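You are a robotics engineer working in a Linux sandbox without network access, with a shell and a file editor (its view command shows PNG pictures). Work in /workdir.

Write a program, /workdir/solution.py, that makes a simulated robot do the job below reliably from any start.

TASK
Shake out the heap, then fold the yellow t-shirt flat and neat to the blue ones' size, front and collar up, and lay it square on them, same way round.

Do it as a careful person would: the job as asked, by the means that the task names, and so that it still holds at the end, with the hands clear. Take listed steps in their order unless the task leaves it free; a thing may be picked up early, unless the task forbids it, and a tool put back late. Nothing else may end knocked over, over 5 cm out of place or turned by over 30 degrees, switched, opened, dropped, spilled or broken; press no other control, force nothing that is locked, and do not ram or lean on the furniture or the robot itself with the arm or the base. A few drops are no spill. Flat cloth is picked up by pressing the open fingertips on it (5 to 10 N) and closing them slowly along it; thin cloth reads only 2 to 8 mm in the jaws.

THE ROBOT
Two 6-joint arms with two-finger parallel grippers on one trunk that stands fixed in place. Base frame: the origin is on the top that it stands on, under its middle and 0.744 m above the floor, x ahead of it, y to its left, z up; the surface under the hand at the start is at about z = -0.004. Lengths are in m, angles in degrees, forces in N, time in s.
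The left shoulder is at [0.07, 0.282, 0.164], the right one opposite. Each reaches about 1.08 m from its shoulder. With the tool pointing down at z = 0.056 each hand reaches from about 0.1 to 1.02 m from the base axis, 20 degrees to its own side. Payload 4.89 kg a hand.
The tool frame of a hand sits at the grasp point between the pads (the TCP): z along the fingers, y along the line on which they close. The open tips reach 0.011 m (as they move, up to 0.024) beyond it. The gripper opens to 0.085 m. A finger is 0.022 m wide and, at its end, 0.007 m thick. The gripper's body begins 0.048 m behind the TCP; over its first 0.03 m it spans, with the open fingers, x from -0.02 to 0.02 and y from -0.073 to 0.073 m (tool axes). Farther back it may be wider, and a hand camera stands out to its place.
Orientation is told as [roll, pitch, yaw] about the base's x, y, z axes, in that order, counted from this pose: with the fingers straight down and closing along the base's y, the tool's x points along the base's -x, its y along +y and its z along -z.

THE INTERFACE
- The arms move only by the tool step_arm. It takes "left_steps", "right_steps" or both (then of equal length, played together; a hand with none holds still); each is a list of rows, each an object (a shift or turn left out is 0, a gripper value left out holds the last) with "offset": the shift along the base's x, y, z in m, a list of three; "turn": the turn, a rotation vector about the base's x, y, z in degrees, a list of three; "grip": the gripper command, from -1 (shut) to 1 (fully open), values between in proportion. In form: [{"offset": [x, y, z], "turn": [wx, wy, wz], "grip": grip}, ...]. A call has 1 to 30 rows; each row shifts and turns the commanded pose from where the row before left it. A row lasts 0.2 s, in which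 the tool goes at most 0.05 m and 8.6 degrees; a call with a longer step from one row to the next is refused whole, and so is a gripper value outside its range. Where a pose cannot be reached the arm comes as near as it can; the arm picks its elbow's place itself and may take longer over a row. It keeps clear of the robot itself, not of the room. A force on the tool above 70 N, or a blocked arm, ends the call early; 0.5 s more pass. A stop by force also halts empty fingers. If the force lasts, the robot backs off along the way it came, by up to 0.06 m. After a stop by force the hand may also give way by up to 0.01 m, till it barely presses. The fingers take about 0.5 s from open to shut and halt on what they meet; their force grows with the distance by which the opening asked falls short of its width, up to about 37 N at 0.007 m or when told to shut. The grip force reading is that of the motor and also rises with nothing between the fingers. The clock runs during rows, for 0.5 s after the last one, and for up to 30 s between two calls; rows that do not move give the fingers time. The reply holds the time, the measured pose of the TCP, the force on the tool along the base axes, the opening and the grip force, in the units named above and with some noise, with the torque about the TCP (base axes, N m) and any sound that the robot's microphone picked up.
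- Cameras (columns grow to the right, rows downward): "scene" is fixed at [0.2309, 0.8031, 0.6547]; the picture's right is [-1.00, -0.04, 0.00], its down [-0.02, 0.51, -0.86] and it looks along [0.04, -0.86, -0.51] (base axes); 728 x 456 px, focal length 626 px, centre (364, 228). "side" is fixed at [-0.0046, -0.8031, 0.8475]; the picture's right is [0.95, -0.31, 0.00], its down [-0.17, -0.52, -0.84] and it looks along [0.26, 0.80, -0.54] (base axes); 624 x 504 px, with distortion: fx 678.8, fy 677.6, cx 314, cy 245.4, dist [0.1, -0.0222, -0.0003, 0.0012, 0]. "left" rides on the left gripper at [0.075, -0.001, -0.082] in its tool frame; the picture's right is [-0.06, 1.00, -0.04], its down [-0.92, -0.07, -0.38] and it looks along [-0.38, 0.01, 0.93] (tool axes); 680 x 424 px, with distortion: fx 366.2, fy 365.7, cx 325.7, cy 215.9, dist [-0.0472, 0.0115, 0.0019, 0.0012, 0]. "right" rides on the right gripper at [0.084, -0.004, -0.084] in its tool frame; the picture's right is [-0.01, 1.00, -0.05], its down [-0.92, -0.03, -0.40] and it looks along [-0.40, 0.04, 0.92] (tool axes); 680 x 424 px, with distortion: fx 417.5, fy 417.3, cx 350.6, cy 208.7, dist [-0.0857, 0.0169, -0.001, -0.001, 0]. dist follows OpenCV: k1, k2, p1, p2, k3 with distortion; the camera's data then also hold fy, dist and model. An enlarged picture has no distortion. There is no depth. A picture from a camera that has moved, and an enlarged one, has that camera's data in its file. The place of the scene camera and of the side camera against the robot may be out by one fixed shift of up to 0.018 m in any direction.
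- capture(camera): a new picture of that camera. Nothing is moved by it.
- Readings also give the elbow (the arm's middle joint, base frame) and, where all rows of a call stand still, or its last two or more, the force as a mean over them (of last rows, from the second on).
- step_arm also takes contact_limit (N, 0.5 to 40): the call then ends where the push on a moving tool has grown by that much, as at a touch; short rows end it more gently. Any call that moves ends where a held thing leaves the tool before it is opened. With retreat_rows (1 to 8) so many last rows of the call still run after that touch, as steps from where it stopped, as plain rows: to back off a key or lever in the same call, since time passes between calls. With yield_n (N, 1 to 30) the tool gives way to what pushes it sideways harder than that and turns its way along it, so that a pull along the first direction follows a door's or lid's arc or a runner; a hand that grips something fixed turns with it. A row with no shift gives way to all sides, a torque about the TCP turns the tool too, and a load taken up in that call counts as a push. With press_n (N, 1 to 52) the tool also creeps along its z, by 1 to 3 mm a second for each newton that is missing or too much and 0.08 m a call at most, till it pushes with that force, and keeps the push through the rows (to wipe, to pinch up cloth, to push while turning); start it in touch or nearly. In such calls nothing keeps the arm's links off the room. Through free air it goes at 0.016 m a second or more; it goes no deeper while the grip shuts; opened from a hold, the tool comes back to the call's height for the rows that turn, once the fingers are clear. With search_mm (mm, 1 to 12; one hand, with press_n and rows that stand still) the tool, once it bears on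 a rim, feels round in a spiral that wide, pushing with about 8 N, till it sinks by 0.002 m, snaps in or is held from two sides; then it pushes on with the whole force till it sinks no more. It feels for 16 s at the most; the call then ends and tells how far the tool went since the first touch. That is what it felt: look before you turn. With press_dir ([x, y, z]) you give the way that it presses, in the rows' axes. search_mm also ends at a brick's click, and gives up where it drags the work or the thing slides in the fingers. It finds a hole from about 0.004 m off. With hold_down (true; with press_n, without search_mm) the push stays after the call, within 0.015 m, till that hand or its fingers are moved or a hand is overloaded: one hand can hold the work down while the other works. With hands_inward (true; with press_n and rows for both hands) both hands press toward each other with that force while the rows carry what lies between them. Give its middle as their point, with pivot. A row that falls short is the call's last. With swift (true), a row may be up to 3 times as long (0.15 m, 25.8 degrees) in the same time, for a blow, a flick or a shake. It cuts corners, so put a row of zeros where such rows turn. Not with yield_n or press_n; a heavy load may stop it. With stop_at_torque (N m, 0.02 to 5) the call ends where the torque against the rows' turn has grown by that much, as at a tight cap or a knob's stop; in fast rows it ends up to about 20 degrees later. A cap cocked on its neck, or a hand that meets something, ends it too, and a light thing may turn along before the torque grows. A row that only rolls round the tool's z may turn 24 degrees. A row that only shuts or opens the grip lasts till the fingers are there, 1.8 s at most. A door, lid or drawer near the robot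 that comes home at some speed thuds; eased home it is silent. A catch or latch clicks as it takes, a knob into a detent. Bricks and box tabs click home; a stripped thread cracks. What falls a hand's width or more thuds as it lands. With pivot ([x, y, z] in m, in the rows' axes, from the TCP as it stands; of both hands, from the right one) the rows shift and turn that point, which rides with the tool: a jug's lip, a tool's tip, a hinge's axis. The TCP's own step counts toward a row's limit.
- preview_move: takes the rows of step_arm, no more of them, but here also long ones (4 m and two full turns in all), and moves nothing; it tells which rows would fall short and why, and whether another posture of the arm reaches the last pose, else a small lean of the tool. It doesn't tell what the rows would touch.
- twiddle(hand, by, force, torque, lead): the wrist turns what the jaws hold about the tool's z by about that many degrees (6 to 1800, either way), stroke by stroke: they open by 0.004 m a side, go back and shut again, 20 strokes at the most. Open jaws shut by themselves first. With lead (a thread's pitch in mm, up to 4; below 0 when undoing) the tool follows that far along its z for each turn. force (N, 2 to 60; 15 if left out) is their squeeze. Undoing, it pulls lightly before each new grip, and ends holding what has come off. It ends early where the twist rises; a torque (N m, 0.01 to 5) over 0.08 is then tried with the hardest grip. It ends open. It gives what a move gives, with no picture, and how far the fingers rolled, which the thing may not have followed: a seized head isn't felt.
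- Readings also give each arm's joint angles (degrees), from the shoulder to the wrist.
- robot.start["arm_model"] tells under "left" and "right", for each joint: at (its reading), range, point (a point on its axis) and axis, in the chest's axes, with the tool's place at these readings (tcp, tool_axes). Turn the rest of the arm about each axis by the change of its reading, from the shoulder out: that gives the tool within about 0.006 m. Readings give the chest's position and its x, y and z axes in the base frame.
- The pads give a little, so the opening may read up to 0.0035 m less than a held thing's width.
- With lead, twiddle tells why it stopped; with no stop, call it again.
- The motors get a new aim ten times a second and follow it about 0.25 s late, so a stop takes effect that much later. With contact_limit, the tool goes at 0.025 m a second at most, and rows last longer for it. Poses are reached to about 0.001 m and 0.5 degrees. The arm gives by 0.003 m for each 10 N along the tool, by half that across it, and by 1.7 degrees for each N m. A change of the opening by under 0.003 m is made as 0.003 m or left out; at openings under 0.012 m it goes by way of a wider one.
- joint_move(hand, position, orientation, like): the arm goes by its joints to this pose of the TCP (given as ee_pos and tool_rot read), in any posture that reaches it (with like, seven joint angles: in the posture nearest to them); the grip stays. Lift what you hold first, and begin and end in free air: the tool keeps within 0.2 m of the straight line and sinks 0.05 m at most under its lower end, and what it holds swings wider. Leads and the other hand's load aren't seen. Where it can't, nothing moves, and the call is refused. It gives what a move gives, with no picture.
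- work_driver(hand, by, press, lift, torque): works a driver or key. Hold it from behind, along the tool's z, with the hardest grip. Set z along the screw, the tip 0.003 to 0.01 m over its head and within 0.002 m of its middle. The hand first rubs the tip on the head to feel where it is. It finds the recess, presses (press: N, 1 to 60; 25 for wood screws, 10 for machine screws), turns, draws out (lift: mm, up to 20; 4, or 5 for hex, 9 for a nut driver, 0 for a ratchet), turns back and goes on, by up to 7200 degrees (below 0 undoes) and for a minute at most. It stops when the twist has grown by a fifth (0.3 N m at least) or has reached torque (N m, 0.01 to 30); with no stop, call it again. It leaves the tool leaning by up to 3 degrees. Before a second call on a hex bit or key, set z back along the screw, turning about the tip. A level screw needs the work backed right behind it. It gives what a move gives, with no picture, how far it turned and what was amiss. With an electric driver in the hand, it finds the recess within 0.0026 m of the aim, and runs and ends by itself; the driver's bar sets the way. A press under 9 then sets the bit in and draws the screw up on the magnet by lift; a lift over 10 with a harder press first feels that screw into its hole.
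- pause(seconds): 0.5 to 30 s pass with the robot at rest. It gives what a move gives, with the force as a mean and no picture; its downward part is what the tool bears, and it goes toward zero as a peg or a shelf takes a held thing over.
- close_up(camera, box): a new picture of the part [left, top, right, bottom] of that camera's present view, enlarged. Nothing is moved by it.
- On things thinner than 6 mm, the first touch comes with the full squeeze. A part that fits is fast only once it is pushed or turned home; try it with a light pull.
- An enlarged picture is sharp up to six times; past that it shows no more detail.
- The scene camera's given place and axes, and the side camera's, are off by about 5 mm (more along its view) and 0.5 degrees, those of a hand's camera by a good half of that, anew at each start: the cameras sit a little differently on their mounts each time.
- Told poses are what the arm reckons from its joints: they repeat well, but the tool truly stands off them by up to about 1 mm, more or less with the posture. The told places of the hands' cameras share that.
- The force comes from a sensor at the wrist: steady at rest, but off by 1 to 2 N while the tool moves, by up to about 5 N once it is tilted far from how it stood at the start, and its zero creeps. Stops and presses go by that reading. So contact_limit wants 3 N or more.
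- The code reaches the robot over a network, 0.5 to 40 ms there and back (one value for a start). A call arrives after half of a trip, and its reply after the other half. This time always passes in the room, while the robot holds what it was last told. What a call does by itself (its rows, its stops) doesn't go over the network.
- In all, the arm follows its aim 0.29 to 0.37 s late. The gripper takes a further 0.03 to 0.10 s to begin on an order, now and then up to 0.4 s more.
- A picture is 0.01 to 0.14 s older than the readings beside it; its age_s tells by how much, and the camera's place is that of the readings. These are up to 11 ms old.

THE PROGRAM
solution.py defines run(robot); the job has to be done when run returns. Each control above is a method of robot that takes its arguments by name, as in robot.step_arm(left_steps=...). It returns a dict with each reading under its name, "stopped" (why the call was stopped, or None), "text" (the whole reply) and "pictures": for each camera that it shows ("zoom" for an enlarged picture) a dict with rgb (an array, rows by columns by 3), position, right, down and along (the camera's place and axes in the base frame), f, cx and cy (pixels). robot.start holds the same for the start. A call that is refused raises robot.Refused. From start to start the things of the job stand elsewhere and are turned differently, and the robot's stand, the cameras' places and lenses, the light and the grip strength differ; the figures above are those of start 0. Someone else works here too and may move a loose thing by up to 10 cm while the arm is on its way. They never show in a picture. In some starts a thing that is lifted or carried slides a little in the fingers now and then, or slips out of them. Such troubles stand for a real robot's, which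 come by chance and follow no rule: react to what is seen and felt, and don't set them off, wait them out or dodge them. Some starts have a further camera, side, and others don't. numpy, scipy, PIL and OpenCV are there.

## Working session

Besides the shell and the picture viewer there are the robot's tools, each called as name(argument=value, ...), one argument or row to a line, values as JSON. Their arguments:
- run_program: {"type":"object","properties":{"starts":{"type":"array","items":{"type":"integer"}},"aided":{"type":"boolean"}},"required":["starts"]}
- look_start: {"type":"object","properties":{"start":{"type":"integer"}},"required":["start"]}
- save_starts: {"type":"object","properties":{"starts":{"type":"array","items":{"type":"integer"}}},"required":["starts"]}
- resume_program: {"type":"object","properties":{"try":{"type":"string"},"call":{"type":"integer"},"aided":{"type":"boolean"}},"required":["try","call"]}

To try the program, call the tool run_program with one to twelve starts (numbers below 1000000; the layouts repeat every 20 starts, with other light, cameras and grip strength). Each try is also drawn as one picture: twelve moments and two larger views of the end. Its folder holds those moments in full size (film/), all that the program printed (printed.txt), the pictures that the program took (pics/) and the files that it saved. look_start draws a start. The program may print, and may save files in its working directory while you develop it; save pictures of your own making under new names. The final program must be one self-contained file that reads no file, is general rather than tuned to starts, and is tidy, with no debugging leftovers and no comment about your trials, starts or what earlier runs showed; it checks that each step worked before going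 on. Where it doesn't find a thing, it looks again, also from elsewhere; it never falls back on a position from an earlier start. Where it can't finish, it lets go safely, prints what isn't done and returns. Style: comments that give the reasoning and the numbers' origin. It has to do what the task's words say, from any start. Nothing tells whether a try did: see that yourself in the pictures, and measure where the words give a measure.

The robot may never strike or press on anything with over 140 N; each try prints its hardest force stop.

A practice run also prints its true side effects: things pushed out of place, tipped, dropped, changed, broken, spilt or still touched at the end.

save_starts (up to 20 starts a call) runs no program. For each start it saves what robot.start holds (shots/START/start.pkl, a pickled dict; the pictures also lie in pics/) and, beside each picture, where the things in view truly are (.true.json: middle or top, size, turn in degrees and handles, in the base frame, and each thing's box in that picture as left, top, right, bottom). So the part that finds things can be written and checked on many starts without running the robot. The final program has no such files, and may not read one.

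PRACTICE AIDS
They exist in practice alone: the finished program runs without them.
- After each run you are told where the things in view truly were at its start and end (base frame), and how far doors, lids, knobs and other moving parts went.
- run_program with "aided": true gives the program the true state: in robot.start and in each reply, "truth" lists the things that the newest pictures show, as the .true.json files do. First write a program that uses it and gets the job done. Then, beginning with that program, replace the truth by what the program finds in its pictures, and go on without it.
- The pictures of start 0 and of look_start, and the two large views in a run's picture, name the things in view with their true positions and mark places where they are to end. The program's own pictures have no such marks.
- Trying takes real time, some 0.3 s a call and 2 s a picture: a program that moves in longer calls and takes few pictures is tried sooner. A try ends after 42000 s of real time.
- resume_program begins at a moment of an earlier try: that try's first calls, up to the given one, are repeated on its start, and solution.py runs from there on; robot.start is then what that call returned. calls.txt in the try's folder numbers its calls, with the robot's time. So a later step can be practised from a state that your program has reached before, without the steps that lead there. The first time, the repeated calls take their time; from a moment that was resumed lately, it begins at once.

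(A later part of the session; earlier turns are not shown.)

View /workdir/my/ov_scene_0.png

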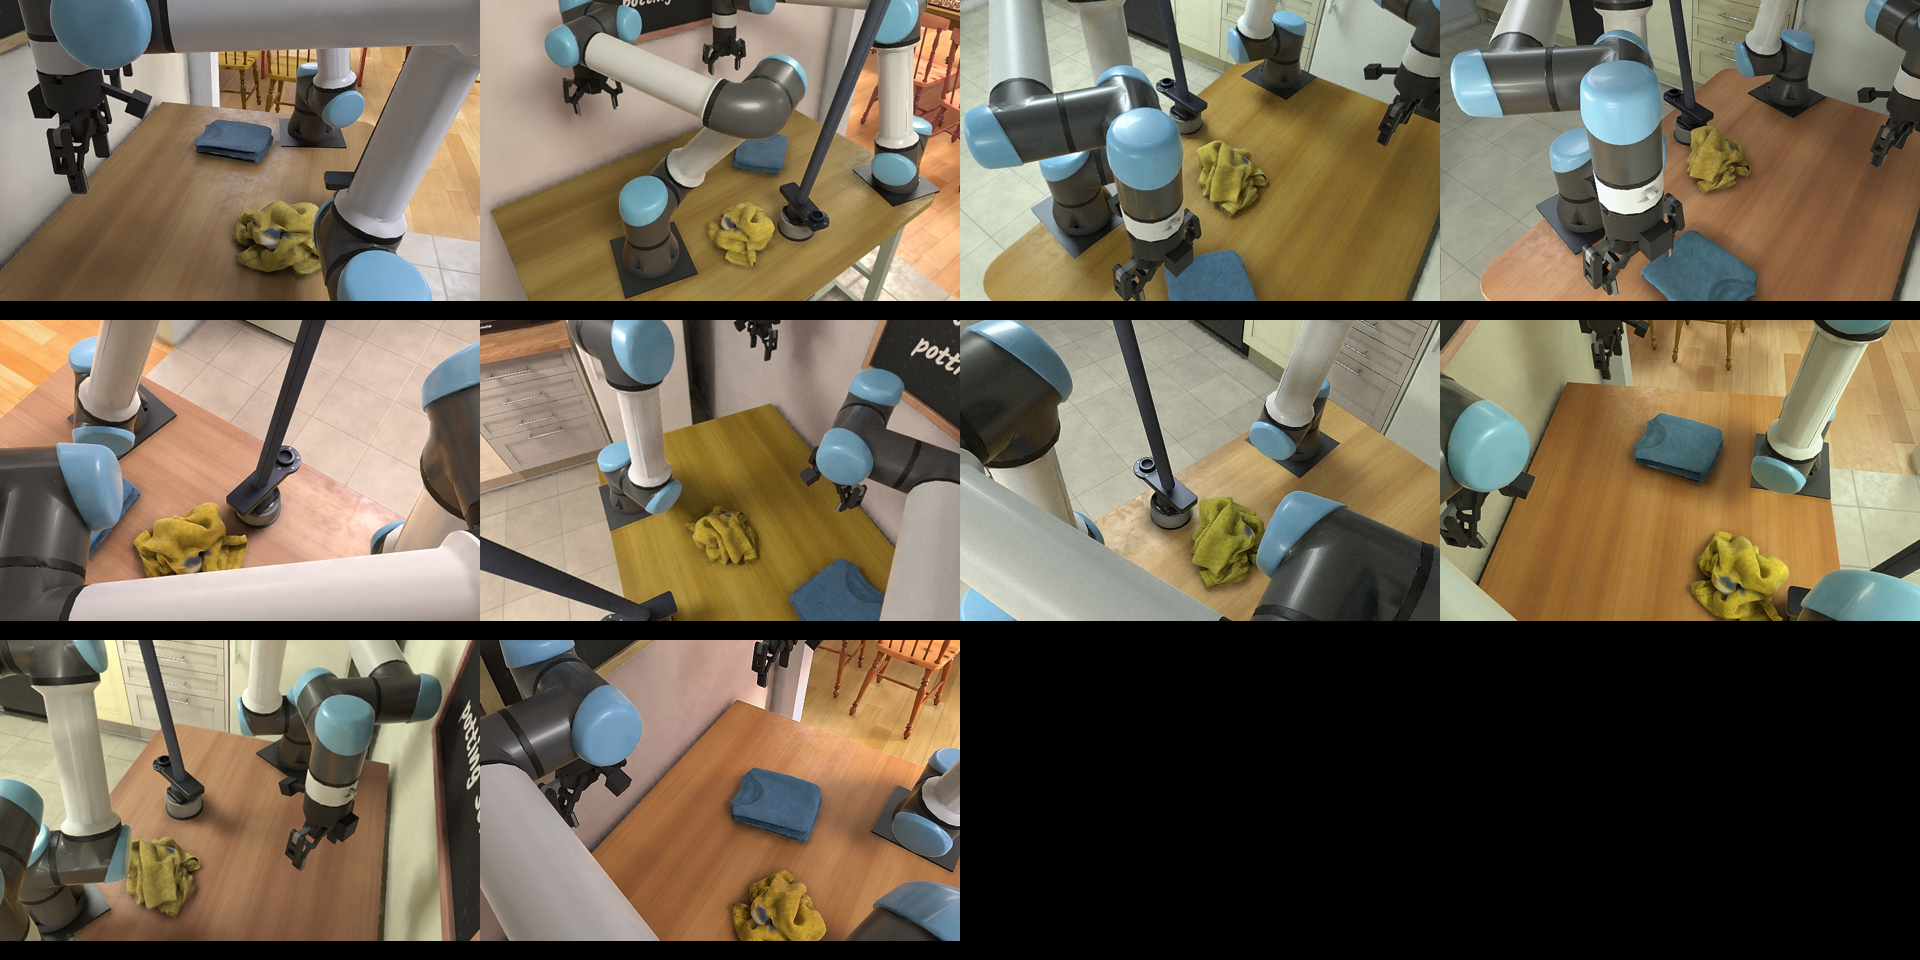

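View /workdir/my/ov_scene_1.png

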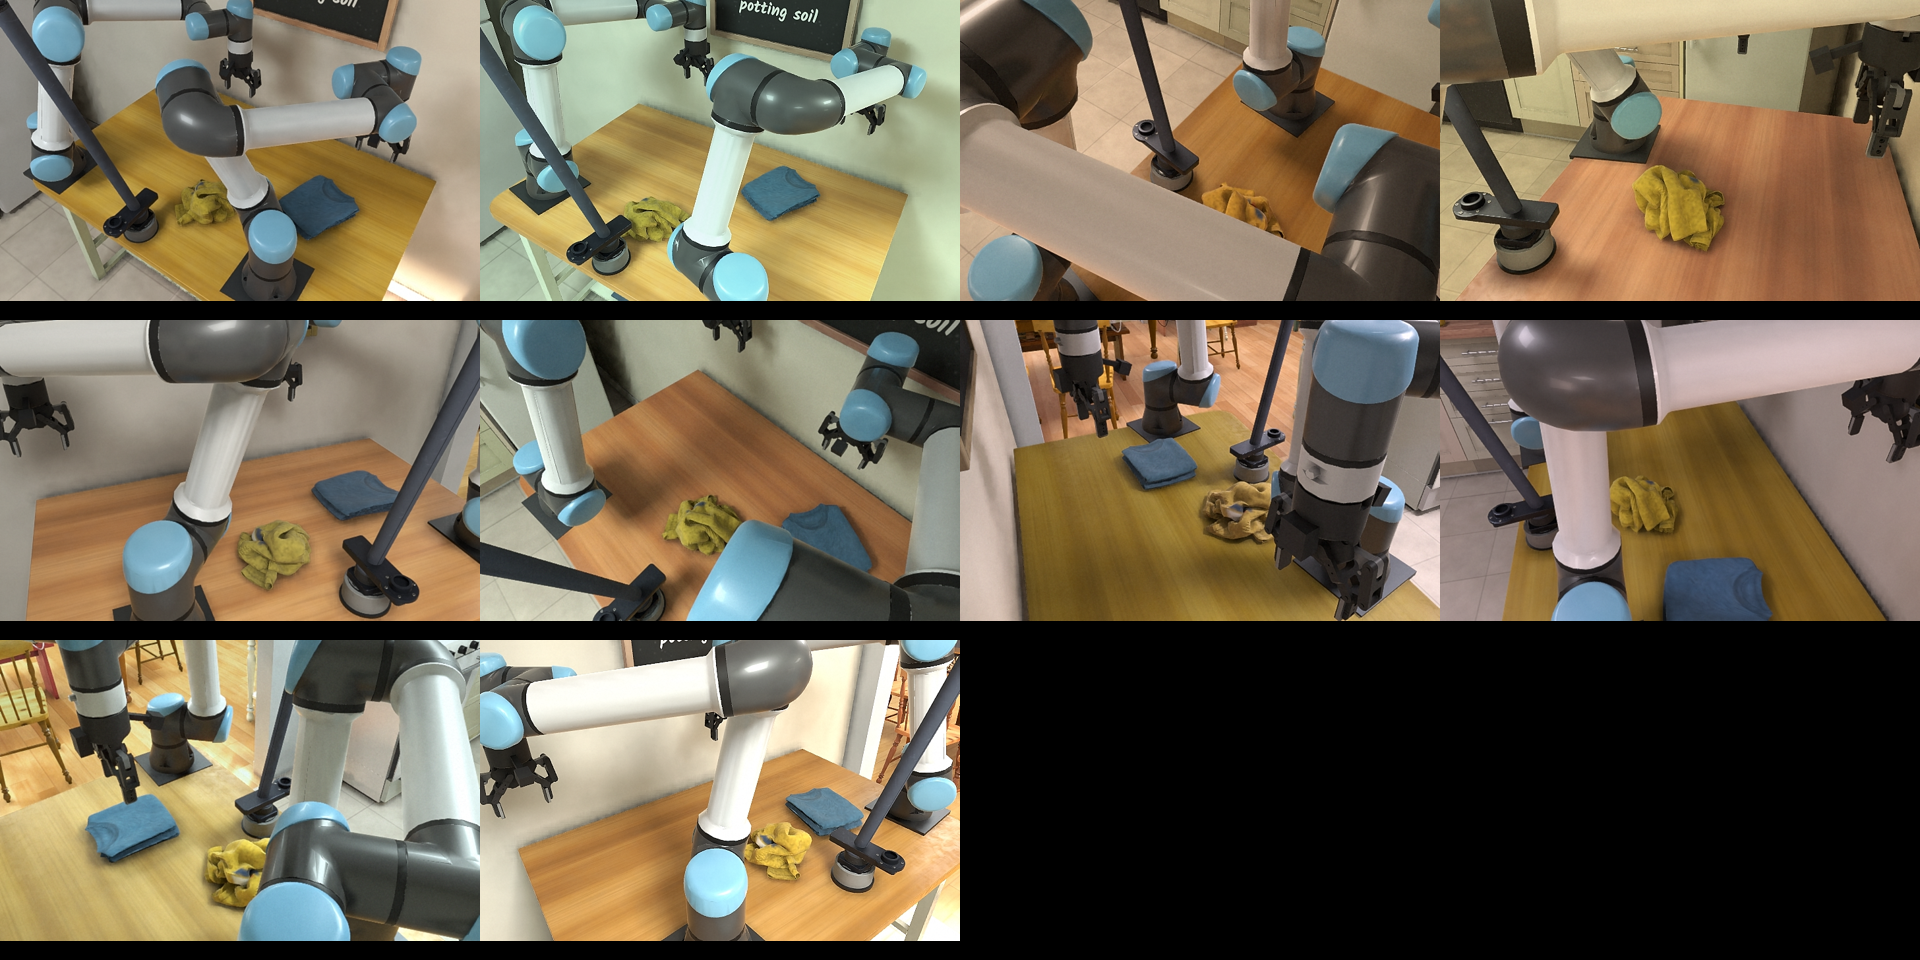

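View /workdir/my/ov_side_0.png

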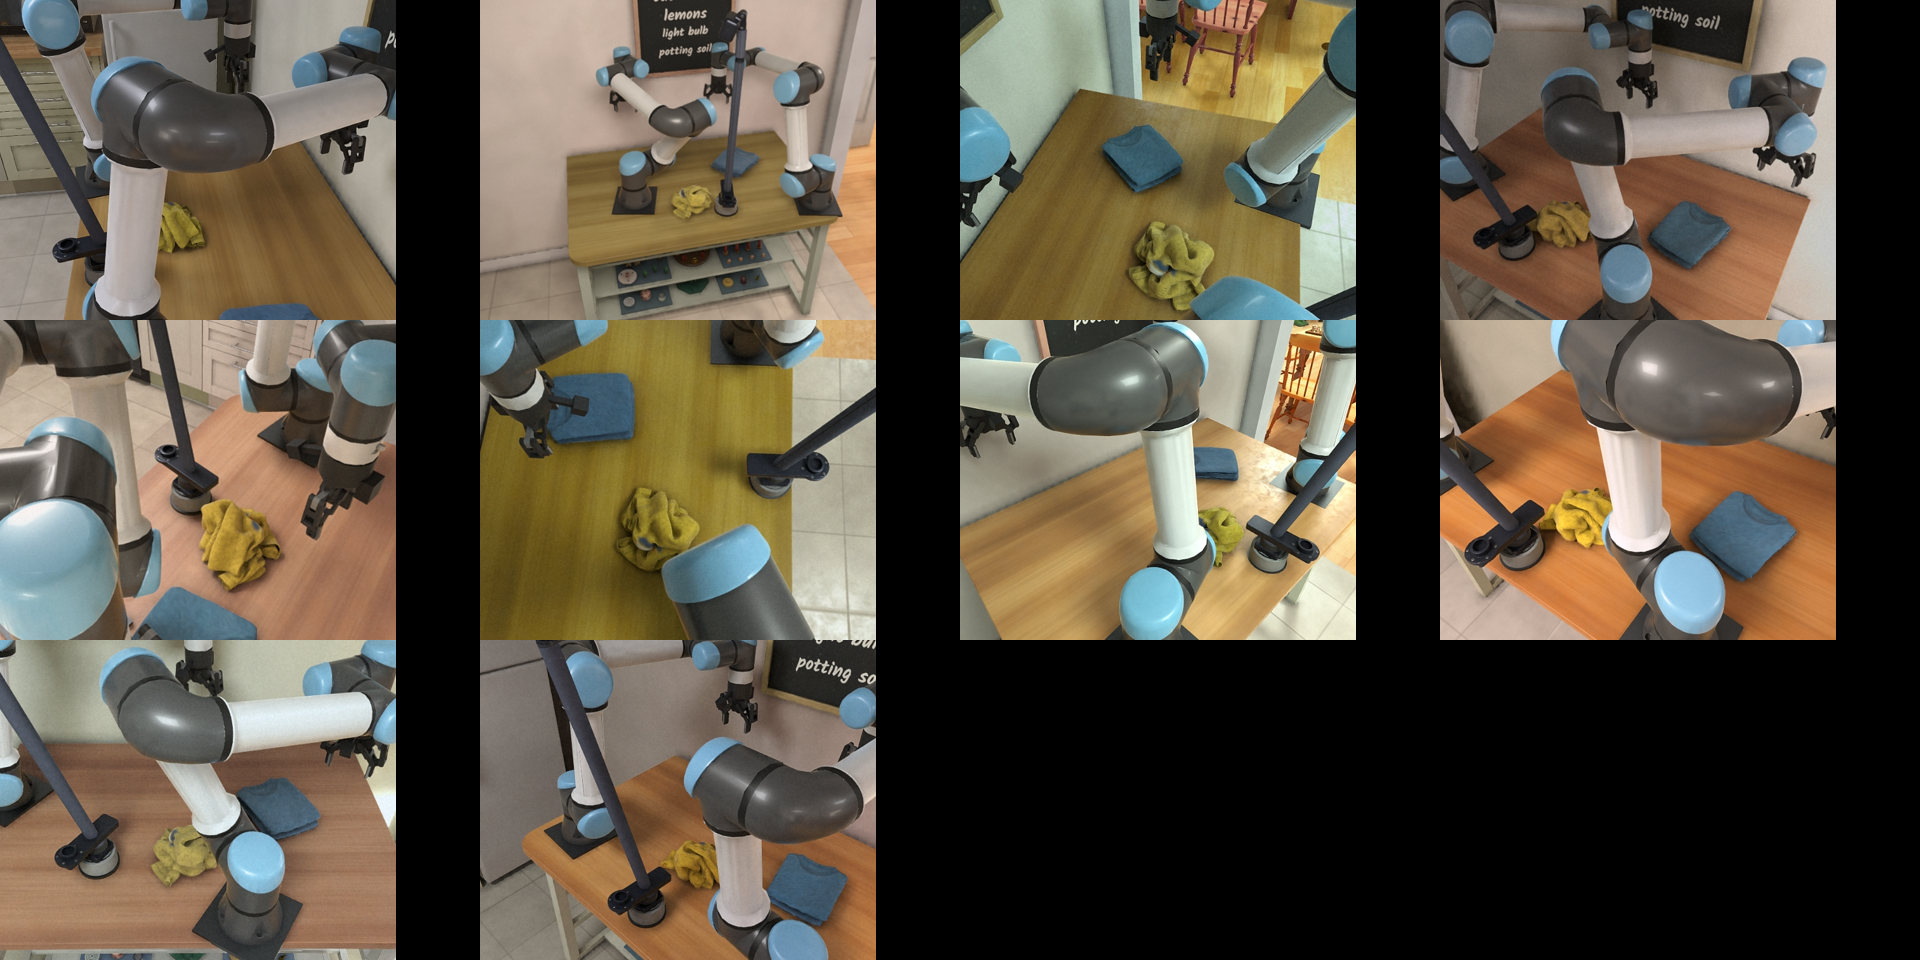

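View /workdir/my/ov_side_1.png

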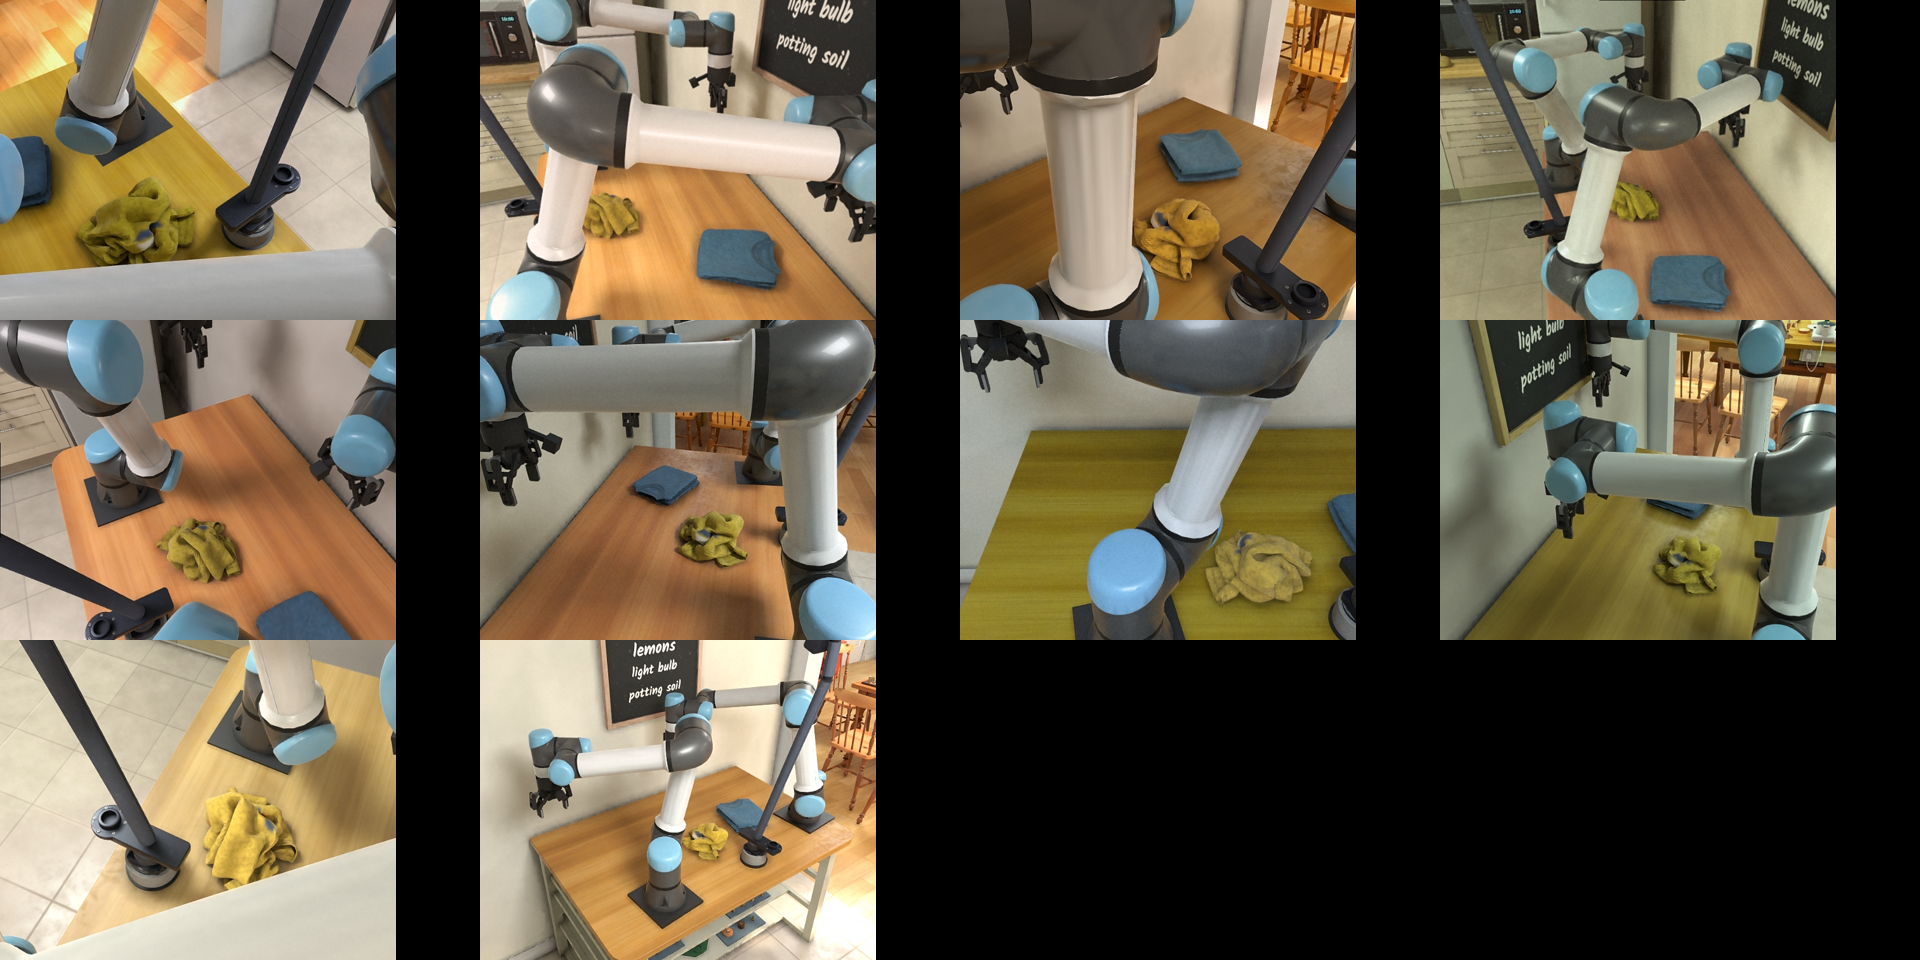

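```bash
cd /workdir && python3 -c "
import pickle, json, numpy as np
np.set_printoptions(precision=3,suppress=True)
for i in range(20):
    d=pickle.load(open(f'shots/{i}/start.pkl','rb'))
    m=d['arm_model']
    P=d['pictures']
    print(i, m['left']['point'][0], m['right']['point'][0], d['chest position'], np.array(P['left']['position'])-d['left_ee_pos'], P['left']['along'], np.array(P['right']['position'])-d['right_ee_pos'],P['right']['along'], d['left_joint angles'])
import mujoco; print(mujoco.__version__)
"
```

```text
0 [0.06, 0.42, 0.0] [0.06, -0.42, 0.0] [0.0, -0.0002, 0.1641] [-0.075 -0.002  0.083] [ 0.379  0.013 -0.925] [-0.085 -0.004  0.084] [ 0.401  0.043 -0.915] [-4.0, -12.9, 0.0, 104.3, 91.4, 90.0, -3.9]
1 [0.06, 0.42, 0.0] [0.06, -0.42, 0.0] [0.0, 0.0001, 0.1641] [-0.083 -0.006  0.08 ] [ 0.458  0.048 -0.887] [-0.077  0.006  0.086] [ 0.507  0.048 -0.861] [-42.7, -38.9, 0.0, 116.0, 77.2, 90.0, -42.7]
2 [0.06, 0.42, 0.0] [0.06, -0.42, 0.0] [0.0002, -0.0001, 0.1639] [-0.078 -0.006  0.081] [ 0.471  0.035 -0.881] [-0.074 -0.006  0.08 ] [ 0.405 -0.07  -0.912] [22.8, 14.5, 0.0, 81.7, 96.2, 90.0, 22.8]
3 [0.06, 0.42, 0.0] [0.06, -0.42, 0.0] [-0.0, -0.0, 0.1638] [-0.082 -0.006  0.087] [ 0.372 -0.058 -0.926] [-0.076  0.004  0.082] [ 0.38   0.01  -0.925] [25.8, 18.2, 0.0, 80.3, 98.5, 89.9, 25.8]
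4 [0.06, 0.42, 0.0] [0.06, -0.42, 0.0] [0.0001, -0.0001, 0.164] [-0.082  0.002  0.087] [ 0.457 -0.053 -0.888] [-0.079  0.005  0.084] [ 0.504  0.014 -0.863] [42.1, 9.5, 0.0, 88.2, 97.7, 90.0, 42.1]
5 [0.06, 0.42, 0.0] [0.06, -0.42, 0.0] [-0.0, 0.0, 0.1638] [-0.077 -0.004  0.086] [ 0.373  0.064 -0.926] [-0.082  0.005  0.083] [ 0.375  0.06  -0.925] [-26.8, 5.6, 0.0, 83.0, 88.6, 90.0, -26.8]
6 [0.06, 0.42, 0.0] [0.06, -0.42, 0.0] [0.0001, -0.0002, 0.164] [-0.079  0.004  0.085] [ 0.376 -0.001 -0.927] [-0.083  0.003  0.082] [ 0.352 -0.018 -0.936] [-13.2, 9.0, 0.0, 87.9, 96.9, 90.0, -13.1]
7 [0.06, 0.42, 0.0] [0.06, -0.42, 0.0] [0.0001, -0.0001, 0.1639] [-0.074  0.001  0.081] [ 0.5   -0.06  -0.864] [-0.08  -0.002  0.081] [ 0.374 -0.044 -0.926] [24.3, 15.8, 0.0, 74.5, 90.4, 90.0, 24.3]
8 [0.06, 0.42, 0.0] [0.06, -0.42, 0.0] [0.0002, 0.0001, 0.1641] [-0.08  -0.002  0.081] [ 0.409 -0.057 -0.911] [-0.084 -0.005  0.083] [ 0.388  0.012 -0.922] [34.1, 14.1, 0.0, 85.2, 99.2, 90.0, 34.1]
9 [0.06, 0.42, 0.0] [0.06, -0.42, 0.0] [0.0001, 0.0001, 0.1638] [-0.083  0.001  0.087] [ 0.488  0.071 -0.87 ] [-0.078 -0.005  0.086] [ 0.409 -0.029 -0.912] [13.2, 3.6, 0.0, 87.6, 91.2, 90.0, 13.2]
10 [0.06, 0.42, 0.0] [0.06, -0.42, 0.0] [0.0, 0.0001, 0.1641] [-0.076 -0.002  0.081] [ 0.418 -0.066 -0.906] [-0.079  0.004  0.083] [ 0.475  0.011 -0.88 ] [37.5, 18.1, 0.0, 80.2, 98.4, 90.0, 37.5]
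11 [0.06, 0.42, 0.0] [0.06, -0.42, 0.0] [0.0001, -0.0, 0.164] [-0.085  0.003  0.086] [ 0.484 -0.033 -0.874] [-0.08   0.003  0.083] [ 0.403  0.011 -0.915] [11.6, 7.7, 0.0, 89.4, 97.1, 89.9, 11.6]
12 [0.06, 0.42, 0.0] [0.06, -0.42, 0.0] [-0.0001, -0.0001, 0.1638] [-0.082  0.001  0.083] [ 0.502 -0.067 -0.862] [-0.081 -0.001  0.082] [ 0.388  0.021 -0.921] [2.1, -6.4, 0.0, 107.7, 101.3, 90.0, 2.1]
13 [0.06, 0.42, 0.0] [0.06, -0.42, 0.0] [0.0001, 0.0001, 0.1638] [-0.078  0.001  0.086] [ 0.426  0.045 -0.904] [-0.076  0.004  0.08 ] [ 0.456 -0.061 -0.888] [-33.6, -28.0, 0.0, 121.8, 93.7, 89.9, -33.6]
14 [0.06, 0.42, 0.0] [0.06, -0.42, 0.0] [0.0002, -0.0, 0.164] [-0.075 -0.002  0.085] [ 0.39  -0.021 -0.921] [-0.076 -0.002  0.079] [ 0.5   -0.016 -0.866] [-47.9, -18.1, 0.0, 114.9, 96.8, 89.9, -48.0]
15 [0.06, 0.42, 0.0] [0.06, -0.42, 0.0] [0.0002, 0.0, 0.1641] [-0.077  0.005  0.085] [ 0.381  0.003 -0.925] [-0.078  0.004  0.083] [ 0.377  0.032 -0.926] [2.5, 13.5, 0.0, 79.4, 93.0, 89.9, 2.5]
16 [0.06, 0.42, 0.0] [0.06, -0.42, 0.0] [-0.0002, -0.0002, 0.1641] [-0.079 -0.006  0.085] [ 0.366  0.06  -0.929] [-0.081 -0.005  0.084] [ 0.365  0.02  -0.931] [-39.8, -15.1, 0.0, 104.0, 88.9, 90.1, -39.9]
17 [0.06, 0.42, 0.0] [0.06, -0.42, 0.0] [0.0001, -0.0002, 0.164] [-0.083 -0.006  0.084] [ 0.372 -0.029 -0.928] [-0.076 -0.005  0.083] [ 0.389  0.025 -0.921] [11.3, 2.2, 0.0, 96.4, 98.6, 89.9, 11.3]
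18 [0.06, 0.42, 0.0] [0.06, -0.42, 0.0] [0.0001, 0.0, 0.164] [-0.081  0.001  0.081] [ 0.496  0.06  -0.866] [-0.079  0.002  0.084] [ 0.432 -0.012 -0.902] [-41.3, -18.2, 0.0, 114.9, 96.7, 90.0, -41.3]
19 [0.06, 0.42, 0.0] [0.06, -0.42, 0.0] [0.0001, -0.0001, 0.1641] [-0.075 -0.     0.081] [ 0.423  0.066 -0.904] [-0.078  0.004  0.082] [ 0.459  0.066 -0.886] [-48.1, -11.8, 0.0, 109.8, 98.1, 90.0, -48.1]
3.10.0
```

look_start(
  start=1,
)

```text
time_s: 0.0
left_ee_pos: [0.3098, 0.468, 0.3401]
left_tool_rot: [0.1, -0.1, -0.1]
left_ft_force: [0.0, 0.0, 0.0]
left_torque: [0.0, 0.0, 0.0]
left_opening: 0.0852
left_grasp_force: 0.1
left_joint angles: [-42.7, -38.9, 0.0, 116.0, 77.2, 90.0, -42.7]
left_elbow: [-0.1311, 0.2339, 0.495]
right_ee_pos: [0.4742, 0.0264, 0.3041]
right_tool_rot: [0.0, -0.1, 0.0]
right_ft_force: [0.0, 0.0, 0.0]
right_torque: [0.0, 0.0, 0.0]
right_opening: 0.0852
right_grasp_force: 0.0
right_joint angles: [34.4, 14.0, 0.0, 80.4, 94.5, 90.0, 34.4]
right_elbow: [0.141, -0.3559, 0.5758]
chest position: [0.0, 0.0001, 0.1641]
chest axes: [[1.0, 0.0, 0.0], [0.0, 1.0, 0.0], [0.0, 0.0, 1.0]]
pictures: runs/002_start1/pics/000_scene.png, runs/002_start1/pics/000_right.png, runs/002_start1/pics/000_left.png, runs/002_start1/pics/000_side.png
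```

View /workdir/runs/002_start1/pics/000_side.png

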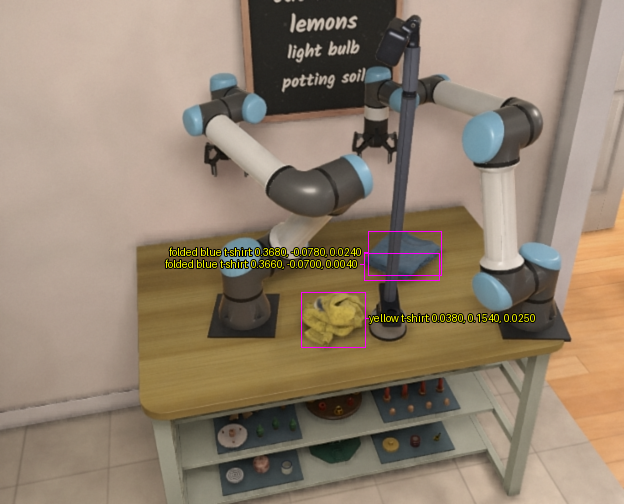

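View /workdir/runs/002_start1/pics/000_scene.png

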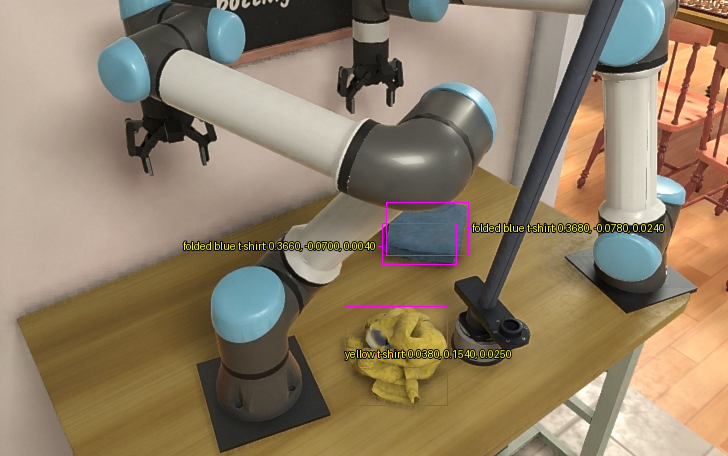

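```bash
cd /workdir && mkdir -p dev && cat > dev/base0.py <<'EOF'
import time, pickle, os, math
import numpy as np, cv2
from scipy.spatial.transform import Rotation as Rot

R0 = np.diag([-1., 1., -1.])
def rot_of(rpy): return Rot.from_euler('xyz', rpy, degrees=True).as_matrix() @ R0
def rpy_of(R): return Rot.from_matrix(R @ R0).as_euler('xyz', degrees=True)

class Bot:
    def __init__(s, robot):
        s.r = robot; s.last = robot.start; s.t0 = time.time(); s.n = 0
    def pos(s, h): return np.array(s.last[h + '_ee_pos'], float)
    def R(s, h): return rot_of(s.last[h + '_tool_rot'])
    def log(s, *a): print(f'[{time.time()-s.t0:7.1f} real {s.last["time_s"]:7.1f} sim]', *a, flush=True)
    def step(s, **kw):
        s.last = s.r.step_arm(**kw)
        if s.last['stopped']: s.log('STOPPED', s.last['stopped'])
        return s.last
    def rows(s, h, p, R, n, grip=None):
        d = (np.array(p) - s.pos(h)) / n
        w = Rot.from_matrix(R @ s.R(h).T).as_rotvec(degrees=True) / n
        row = {'offset': d.tolist(), 'turn': w.tolist()}
        if grip is not None: row['grip'] = grip
        return [dict(row) for _ in range(n)]
    def move(s, step=0.045, turn=8., grip=None, **tg):
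        kw = {k: tg.pop(k) for k in list(tg) if k not in ('left', 'right')}
        n = 1; T = {}
        for h, (p, R) in tg.items():
            p = s.pos(h) if p is None else np.array(p, float)
            R = s.R(h) if R is None else (np.array(R) if np.ndim(R) == 2 else rot_of(R))
            T[h] = p, R
            n = max(n, math.ceil(np.linalg.norm(p - s.pos(h)) / step), math.ceil(np.degrees(Rot.from_matrix(R @ s.R(h).T).magnitude()) / turn))
        rows = {h: s.rows(h, p, R, n, grip) for h, (p, R) in T.items()}
        for i in range(0, n, 30):
            s.step(**{h + '_steps': rows[h][i:i + 30] for h in rows}, **kw)
            if s.last['stopped']: break
        return s.last
    def snap(s, cam, name=None):
        r = s.r.capture(camera=cam)
        s.n += 1
        pic = r['pictures'][cam]
        with open(f'cap_{s.n:03d}_{name or cam}.pkl', 'wb') as f: pickle.dump({'pic': pic, 'truth': r.get('truth'), 'reply': {k: v for k, v in r.items() if k != 'pictures'}, 'last': {k: v for k, v in s.last.items() if k != 'pictures'}}, f)
        s.log('snap', s.n, cam, name, r.get('truth'))
        return pic
EOF
cat > dev/e1.py <<'EOF'
def run(robot):
    b = Bot(robot)
    print(os.getcwd(), os.cpu_count(), [m for m in dir(robot) if not m.startswith('_')])
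    print(robot.start.get('truth'))
    r = b.move(left=([0.33, 0.2, 0.45], [0, 22, 0]), right=([0.36, -0.3, 0.45], [0, 23, 0]))
    b.log(r['text'], list(r.keys()), list(r['pictures'].keys()))
    b.snap('left'); b.snap('right')
    b.move(left=([0.25, 0.12, 0.22], [0, 22, 0]), right=([0.35, -0.33, 0.2], [0, 23, 0]))
    b.log(b.last['text'])
    b.snap('left'); b.snap('right')
    b.move(left=([0.18, 0.1, 0.15], [0, 0, 0]), right=([0.45, -0.4, 0.35], [0, 0, 0]))
    b.log(b.last['text'])
    b.move(left=([0.18, 0.1, 0.05], [0, 0, 0]), step=0.02)
    b.log(b.last['text'])
    b.step(left_steps=[{'grip': -1}])
    b.log(b.last['text'])
    b.move(left=([0.25, 0.12, 0.3], [0, 0, 0]))
    b.log(b.last['text'])
    b.move(left=([0.4, 0.15, 0.6], [0, 0, 0]))
    b.log(b.last['text'])
    b.move(right=([0.4, -0.35, 0.35], [0, -66, 90]))
    b.log(b.last['text'])
    b.snap('right'); b.snap('scene'); b.snap('side'); b.snap('left')
EOF
cat dev/base0.py dev/e1.py > solution.py
```

```text
(no output)
```

run_program(
  starts=[0],
  aided=true,
)

```text
start 0: the program ran to its end; ended at 18 s after 16 calls; force stops 0; side effects: wash tee is still touched; picture: runs/003_start0/film.png
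truly, at the start (base frame, m): yellow t-shirt middle [0.184, 0.101, 0.026], its own corners (two of the hem, then the upper outer ends) [[0.154, 0.086, 0.004], [0.18, 0.083, -0.003], [0.253, 0.024, -0.003], [0.144, 0.197, -0.003]], the middle of its top edge [0.225, 0.124, -0.002], 22% lying open; folded blue t-shirt middle [0.311, -0.333, 0.026]; folded blue t-shirt middle [0.306, -0.326, 0.006]
truly, at the end (base frame, m): yellow t-shirt middle [0.4, 0.151, 0.538], its own corners (two of the hem, then the upper outer ends) [[0.373, 0.143, 0.548], [0.398, 0.145, 0.52], [0.49, 0.127, 0.447], [0.325, 0.18, 0.374]], the middle of its top edge [0.43, 0.17, 0.518], 17% lying open; folded blue t-shirt middle [0.311, -0.333, 0.026]; folded blue t-shirt middle [0.306, -0.326, 0.006]
2, -0.373, 0.028]], 'top_z': 0.036}, {'name': 'folded blue t-shirt', 'centre': [0.306, -0.326, 0.006], 'corners': [[0.363, -0.441, 0.012], [0.418, -0.264, 0.013], [0.218, -0.227, 0.009], [0.176, -0.36, 0.008]], 'top_z': 0.016}]
[  153.8 real    17.9 sim] snap 6 scene None [{'name': 'yellow t-shirt', 'centre': [0.4, 0.151, 0.538], 'corners': [[0.3, 0.12, 0.506], [0.492, 0.077, 0.509], [0.498, 0.183, 0.487], [0.276, 0.165, 0.456]], 'top_z': 0.64, 'own_corners': [[0.373, 0.143, 0.548], [0.398, 0.145, 0.52], [0.49, 0.127, 0.447], [0.325, 0.18, 0.374]], 'lies_open': 0.17, 'neck': [0.43, 0.17, 0.518]}, {'name': 'folded blue t-shirt', 'centre': [0.311, -0.333, 0.026], 'corners': [[0.373, -0.446, 0.031], [0.42, -0.266, 0.033], [0.217, -0.238, 0.028], [0.182, -0.373, 0.028]], 'top_z': 0.036}, {'name': 'folded blue t-shirt', 'centre': [0.306, -0.326, 0.006], 'corners': [[0.363, -0.441, 0.012], [0.418, -0.264, 0.013], [0.218, -0.227, 0.009], [0.176, -0.36, 0.008]], 'top_z': 0.016}]
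[  155.2 real    17.9 sim] snap 7 side None [{'name': 'yellow t-shirt', 'centre': [0.4, 0.151, 0.538], 'corners': [[0.3, 0.12, 0.506], [0.492, 0.077, 0.509], [0.498, 0.183, 0.487], [0.276, 0.165, 0.456]], 'top_z': 0.64, 'own_corners': [[0.373, 0.143, 0.548], [0.398, 0.145, 0.52], [0.49, 0.127, 0.447], [0.325, 0.18, 0.374]], 'lies_open': 0.17, 'neck': [0.43, 0.17, 0.518]}, {'name': 'folded blue t-shirt', 'centre': [0.311, -0.333, 0.026], 'corners': [[0.373, -0.446, 0.031], [0.42, -0.266, 0.033], [0.217, -0.238, 0.028], [0.182, -0.373, 0.028]], 'top_z': 0.036}, {'name': 'folded blue t-shirt', 'centre': [0.306, -0.326, 0.006], 'corners': [[0.363, -0.441, 0.012], [0.418, -0.264, 0.013], [0.218, -0.227, 0.009], [0.176, -0.36, 0.008]], 'top_z': 0.016}]
[  156.1 real    17.9 sim] snap 8 left None [{'name': 'yellow t-shirt', 'centre': [0.4, 0.151, 0.538], 'corners': [[0.3, 0.12, 0.506], [0.492, 0.077, 0.509], [0.498, 0.183, 0.487], [0.276, 0.165, 0.456]], 'top_z': 0.64, 'own_corners': [[0.373, 0.143, 0.548], [0.398, 0.145, 0.52], [0.49, 0.127, 0.447], [0.325, 0.18, 0.374]], 'lies_open': 0.17, 'neck': [0.43, 0.17, 0.518]}, {'name': 'folded blue t-shirt', 'centre': [0.311, -0.333, 0.026], 'corners': [[0.373, -0.446, 0.031], [0.42, -0.266, 0.033], [0.217, -0.238, 0.028], [0.182, -0.373, 0.028]], 'top_z': 0.036}, {'name': 'folded blue t-shirt', 'centre': [0.306, -0.326, 0.006], 'corners': [[0.363, -0.441, 0.012], [0.418, -0.264, 0.013], [0.218, -0.227, 0.009], [0.176, -0.36, 0.008]], 'top_z': 0.016}]
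```

```bash
cd /workdir; ls -R runs/003_start0 | head -80; cut -c1-200 runs/003_start0/printed.txt | grep -v -E "elbow|chest|torque"; cat runs/003_start0/calls.txt
```

```text
runs/003_start0:
calls.txt
cap_001_left.pkl
cap_002_right.pkl
cap_003_left.pkl
cap_004_right.pkl
cap_005_right.pkl
cap_006_scene.pkl
cap_007_side.pkl
cap_008_left.pkl
film
film.png
pics
printed.txt
solution.py

runs/003_start0/film:
00_0s.png
01_0s.png
02_6s.png
03_6s.png
04_12s.png
05_12s.png
06_18s.png
07_18s.png
08_18s.png
09_18s.png
10_18s.png
11_18s.png

runs/003_start0/pics:
000_left.json
000_left.png
000_right.json
000_right.png
000_scene.json
000_scene.png
000_side.json
000_side.png
002_left.json
002_left.png
003_right.json
003_right.png
005_left.json
005_left.png
006_right.json
006_right.png
016_right.json
016_right.png
017_scene.json
017_scene.png
018_side.json
018_side.png
019_left.json
019_left.png
/workdir/runs/003_start0 2 ['Refused', 'start']
[{'name': 'yellow t-shirt', 'centre': [0.184, 0.101, 0.026], 'corners': [[0.099, 0.068, 0.07], [0.268, 0.007, -0.002], [0.269, 0.162, -0.003], [0.076, 0.165, 0.015]], 'top_z': 0.096, 'own_corners': [[
[    1.7 real     2.1 sim] time_s: 2.1
left_ee_pos: [0.3299, 0.2004, 0.45]
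left_tool_rot: [0.2, 21.6, -0.1]
left_ft_force: [-0.1, -0.3, 0.4]
left_opening: 0.0853
left_grasp_force: 0.2
left_joint angles: [13.0, -8.7, 0.0, 79.8, 49.9, 85.5, 12.0]
right_ee_pos: [0.3598, -0.2997, 0.45]
right_tool_rot: [0.2, 22.8, -0.2]
right_ft_force: [1.0, 0.6, -0.1]
right_opening: 0.0853
right_grasp_force: 0.1
right_joint angles: [-2.2, -9.9, 0.0, 80.7, 48.0, 90.6, -1.8]
left joints allow a turn about the tool's z of: [180.0, -160.0]
right joints allow a turn about the tool's z of: [170.0, -170.0]
[    2.3 real     2.1 sim] snap 1 left None [{'name': 'yellow t-shirt', 'centre': [0.184, 0.101, 0.026], 'corners': [[0.099, 0.068, 0.07], [0.268, 0.007, -0.002], [0.269, 0.162, -0.003], [0.076, 0.165
[    2.7 real     2.1 sim] snap 2 right None [{'name': 'yellow t-shirt', 'centre': [0.184, 0.101, 0.026], 'corners': [[0.099, 0.068, 0.07], [0.268, 0.007, -0.002], [0.269, 0.162, -0.003], [0.076, 0.16
[    4.1 real     4.0 sim] time_s: 4.0
left_ee_pos: [0.2497, 0.12, 0.2204]
left_tool_rot: [0.0, 22.5, 0.2]
left_ft_force: [0.1, 0.4, 0.5]
left_opening: 0.0853
left_grasp_force: 0.0
left_joint angles: [27.7, -11.2, 0.0, 116.4, 85.0, 79.7, 26.1]
right_ee_pos: [0.3505, -0.3298, 0.1995]
right_tool_rot: [-0.3, 23.4, 0.1]
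right_ft_force: [0.5, 1.4, -0.3]
right_opening: 0.0853
right_grasp_force: 0.0
right_joint angles: [-6.3, -12.5, 0.0, 120.0, 84.3, 92.9, -5.9]
left joints allow a turn about the tool's z of: [200.0, -150.0]
right joints allow a turn about the tool's z of: [180.0, -160.0]
[    4.7 real     4.0 sim] snap 3 left None [{'name': 'yellow t-shirt', 'centre': [0.184, 0.101, 0.026], 'corners': [[0.099, 0.068, 0.07], [0.268, 0.007, -0.002], [0.269, 0.162, -0.003], [0.076, 0.165
[    5.1 real     4.0 sim] snap 4 right None [{'name': 'yellow t-shirt', 'centre': [0.184, 0.101, 0.026], 'corners': [[0.099, 0.068, 0.07], [0.268, 0.007, -0.002], [0.269, 0.162, -0.003], [0.076, 0.16
[    6.4 real     5.7 sim] time_s: 5.7
left_ee_pos: [0.1809, 0.1002, 0.1502]
left_tool_rot: [-0.3, -0.2, 0.0]
left_ft_force: [-0.5, 0.2, 0.7]
left_opening: 0.0853
left_grasp_force: 0.0
left_joint angles: [46.1, -19.0, 0.0, 135.4, 116.7, 89.9, 46.2]
right_ee_pos: [0.4497, -0.4003, 0.3507]
right_tool_rot: [0.2, -0.2, 0.2]
right_ft_force: [-0.1, -0.2, 0.1]
right_opening: 0.0853
right_grasp_force: 0.1
right_joint angles: [-17.4, -17.2, 0.0, 104.0, 86.9, 89.7, -17.6]
left joints allow a turn about the tool's z of: [220.0, -120.0]
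right joints allow a turn about the tool's z of: [190.0, -150.0]
[   14.6 real     7.5 sim] time_s: 7.5
left_ee_pos: [0.1795, 0.1002, 0.0499]
left_tool_rot: [0.1, 0.1, 0.0]
left_ft_force: [-0.1, -0.1, 1.0]
left_opening: 0.0853
left_grasp_force: 0.7
left_joint angles: [46.4, -5.9, 0.0, 144.6, 138.5, 90.0, 46.4]
right_ee_pos: [0.4495, -0.4002, 0.3506]
right_tool_rot: [0.1, -0.2, 0.2]
right_ft_force: [-0.1, -0.2, 0.1]
right_opening: 0.0853
right_grasp_force: 0.0
right_joint angles: [-17.3, -17.3, 0.0, 104.0, 86.9, 89.8, -17.5]
left joints allow a turn about the tool's z of: [220.0, -120.0]
[   49.1 real    10.4 sim] time_s: 10.4
left_ee_pos: [0.1794, 0.0999, 0.0503]
left_tool_rot: [0.0, 0.1, -0.1]
left_ft_force: [-0.3, -0.1, 1.2]
left_mean force: [-0.24, -0.13, 1.27]
left_opening: 0.0084
left_grasp_force: 33.1
left_joint angles: [46.5, -6.0, 0.0, 144.6, 138.6, 90.0, 46.4]
right_ee_pos: [0.4495, -0.4002, 0.3505]
right_tool_rot: [0.2, -0.2, 0.2]
right_ft_force: [0.1, -0.3, -0.1]
right_mean force: [-0.02, -0.18, -0.04]
right_opening: 0.0853
right_grasp_force: 0.1
right_joint angles: [-17.3, -17.3, 0.0, 104.0, 86.9, 89.8, -17.5]
left joints allow a turn about the tool's z of: [220.0, -120.0]
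[   74.4 real    12.2 sim] time_s: 12.2
left_ee_pos: [0.2504, 0.1201, 0.2989]
left_tool_rot: [0.1, 0.1, -0.1]
left_ft_force: [-0.4, -0.2, -0.5]
left_opening: 0.0084
left_grasp_force: 32.8
left_joint angles: [35.4, -22.4, 0.0, 114.7, 92.1, 90.0, 35.3]
right_ee_pos: [0.4495, -0.4002, 0.3505]
right_tool_rot: [0.1, -0.2, 0.2]
right_ft_force: [0.0, -0.1, -0.2]
right_opening: 0.0853
right_grasp_force: 0.1
right_joint angles: [-17.3, -17.3, 0.0, 104.0, 86.9, 89.8, -17.5]
left joints allow a turn about the tool's z of: [210.0, -140.0]
[  102.5 real    14.5 sim] time_s: 14.5
left_ee_pos: [0.4002, 0.1499, 0.6001]
left_tool_rot: [0.1, 0.1, -0.1]
left_ft_force: [-0.9, -0.2, -0.6]
left_opening: 0.0084
left_grasp_force: 33.1
left_joint angles: [20.5, 2.0, 0.0, 47.7, 49.5, 90.0, 20.4]
right_ee_pos: [0.4495, -0.4002, 0.3506]
right_tool_rot: [0.1, -0.2, 0.2]
right_ft_force: [-0.1, -0.3, 0.2]
right_opening: 0.0853
right_grasp_force: 0.0
right_joint angles: [-17.3, -17.3, 0.0, 104.0, 86.9, 89.8, -17.5]
left joints allow a turn about the tool's z of: [190.0, -150.0]
[  151.1 real    17.9 sim] time_s: 17.9
left_ee_pos: [0.4, 0.1497, 0.6]
left_tool_rot: [0.1, 0.1, -0.1]
left_ft_force: [-0.7, -0.1, -0.8]
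left_opening: 0.0084
left_grasp_force: 32.6
left_joint angles: [20.5, 2.0, 0.0, 47.8, 49.6, 90.0, 20.4]
right_ee_pos: [0.4011, -0.3498, 0.3504]
right_tool_rot: [0.4, -66.2, 89.4]
right_ft_force: [3.0, -0.2, -0.2]
right_opening: 0.0853
right_grasp_force: 0.0
right_joint angles: [-45.0, -12.8, 0.0, 109.5, 38.6, 49.6, -157.8]
right joints allow a turn about the tool's z of: [330.0, -10.0]
[  152.8 real    17.9 sim] snap 5 right None [{'name': 'yellow t-shirt', 'centre': [0.4, 0.151, 0.538], 'corners': [[0.3, 0.12, 0.506], [0.492, 0.077, 0.509], [0.498, 0.183, 0.487], [0.276, 0.165, 0.4
[  153.8 real    17.9 sim] snap 6 scene None [{'name': 'yellow t-shirt', 'centre': [0.4, 0.151, 0.538], 'corners': [[0.3, 0.12, 0.506], [0.492, 0.077, 0.509], [0.498, 0.183, 0.487], [0.276, 0.165, 0.4
[  155.2 real    17.9 sim] snap 7 side None [{'name': 'yellow t-shirt', 'centre': [0.4, 0.151, 0.538], 'corners': [[0.3, 0.12, 0.506], [0.492, 0.077, 0.509], [0.498, 0.183, 0.487], [0.276, 0.165, 0.45
[  156.1 real    17.9 sim] snap 8 left None [{'name': 'yellow t-shirt', 'centre': [0.4, 0.151, 0.538], 'corners': [[0.3, 0.12, 0.506], [0.492, 0.077, 0.509], [0.498, 0.183, 0.487], [0.276, 0.165, 0.45
1 2.1 s step_arm
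2 2.1 s capture
3 2.1 s capture
4 4.0 s step_arm
5 4.0 s capture
6 4.0 s capture
7 5.7 s step_arm
8 7.5 s step_arm
9 10.4 s step_arm
10 12.2 s step_arm
11 14.5 s step_arm
12 17.9 s step_arm
13 17.9 s capture
14 17.9 s capture
15 17.9 s capture
16 18.0 s capture
```

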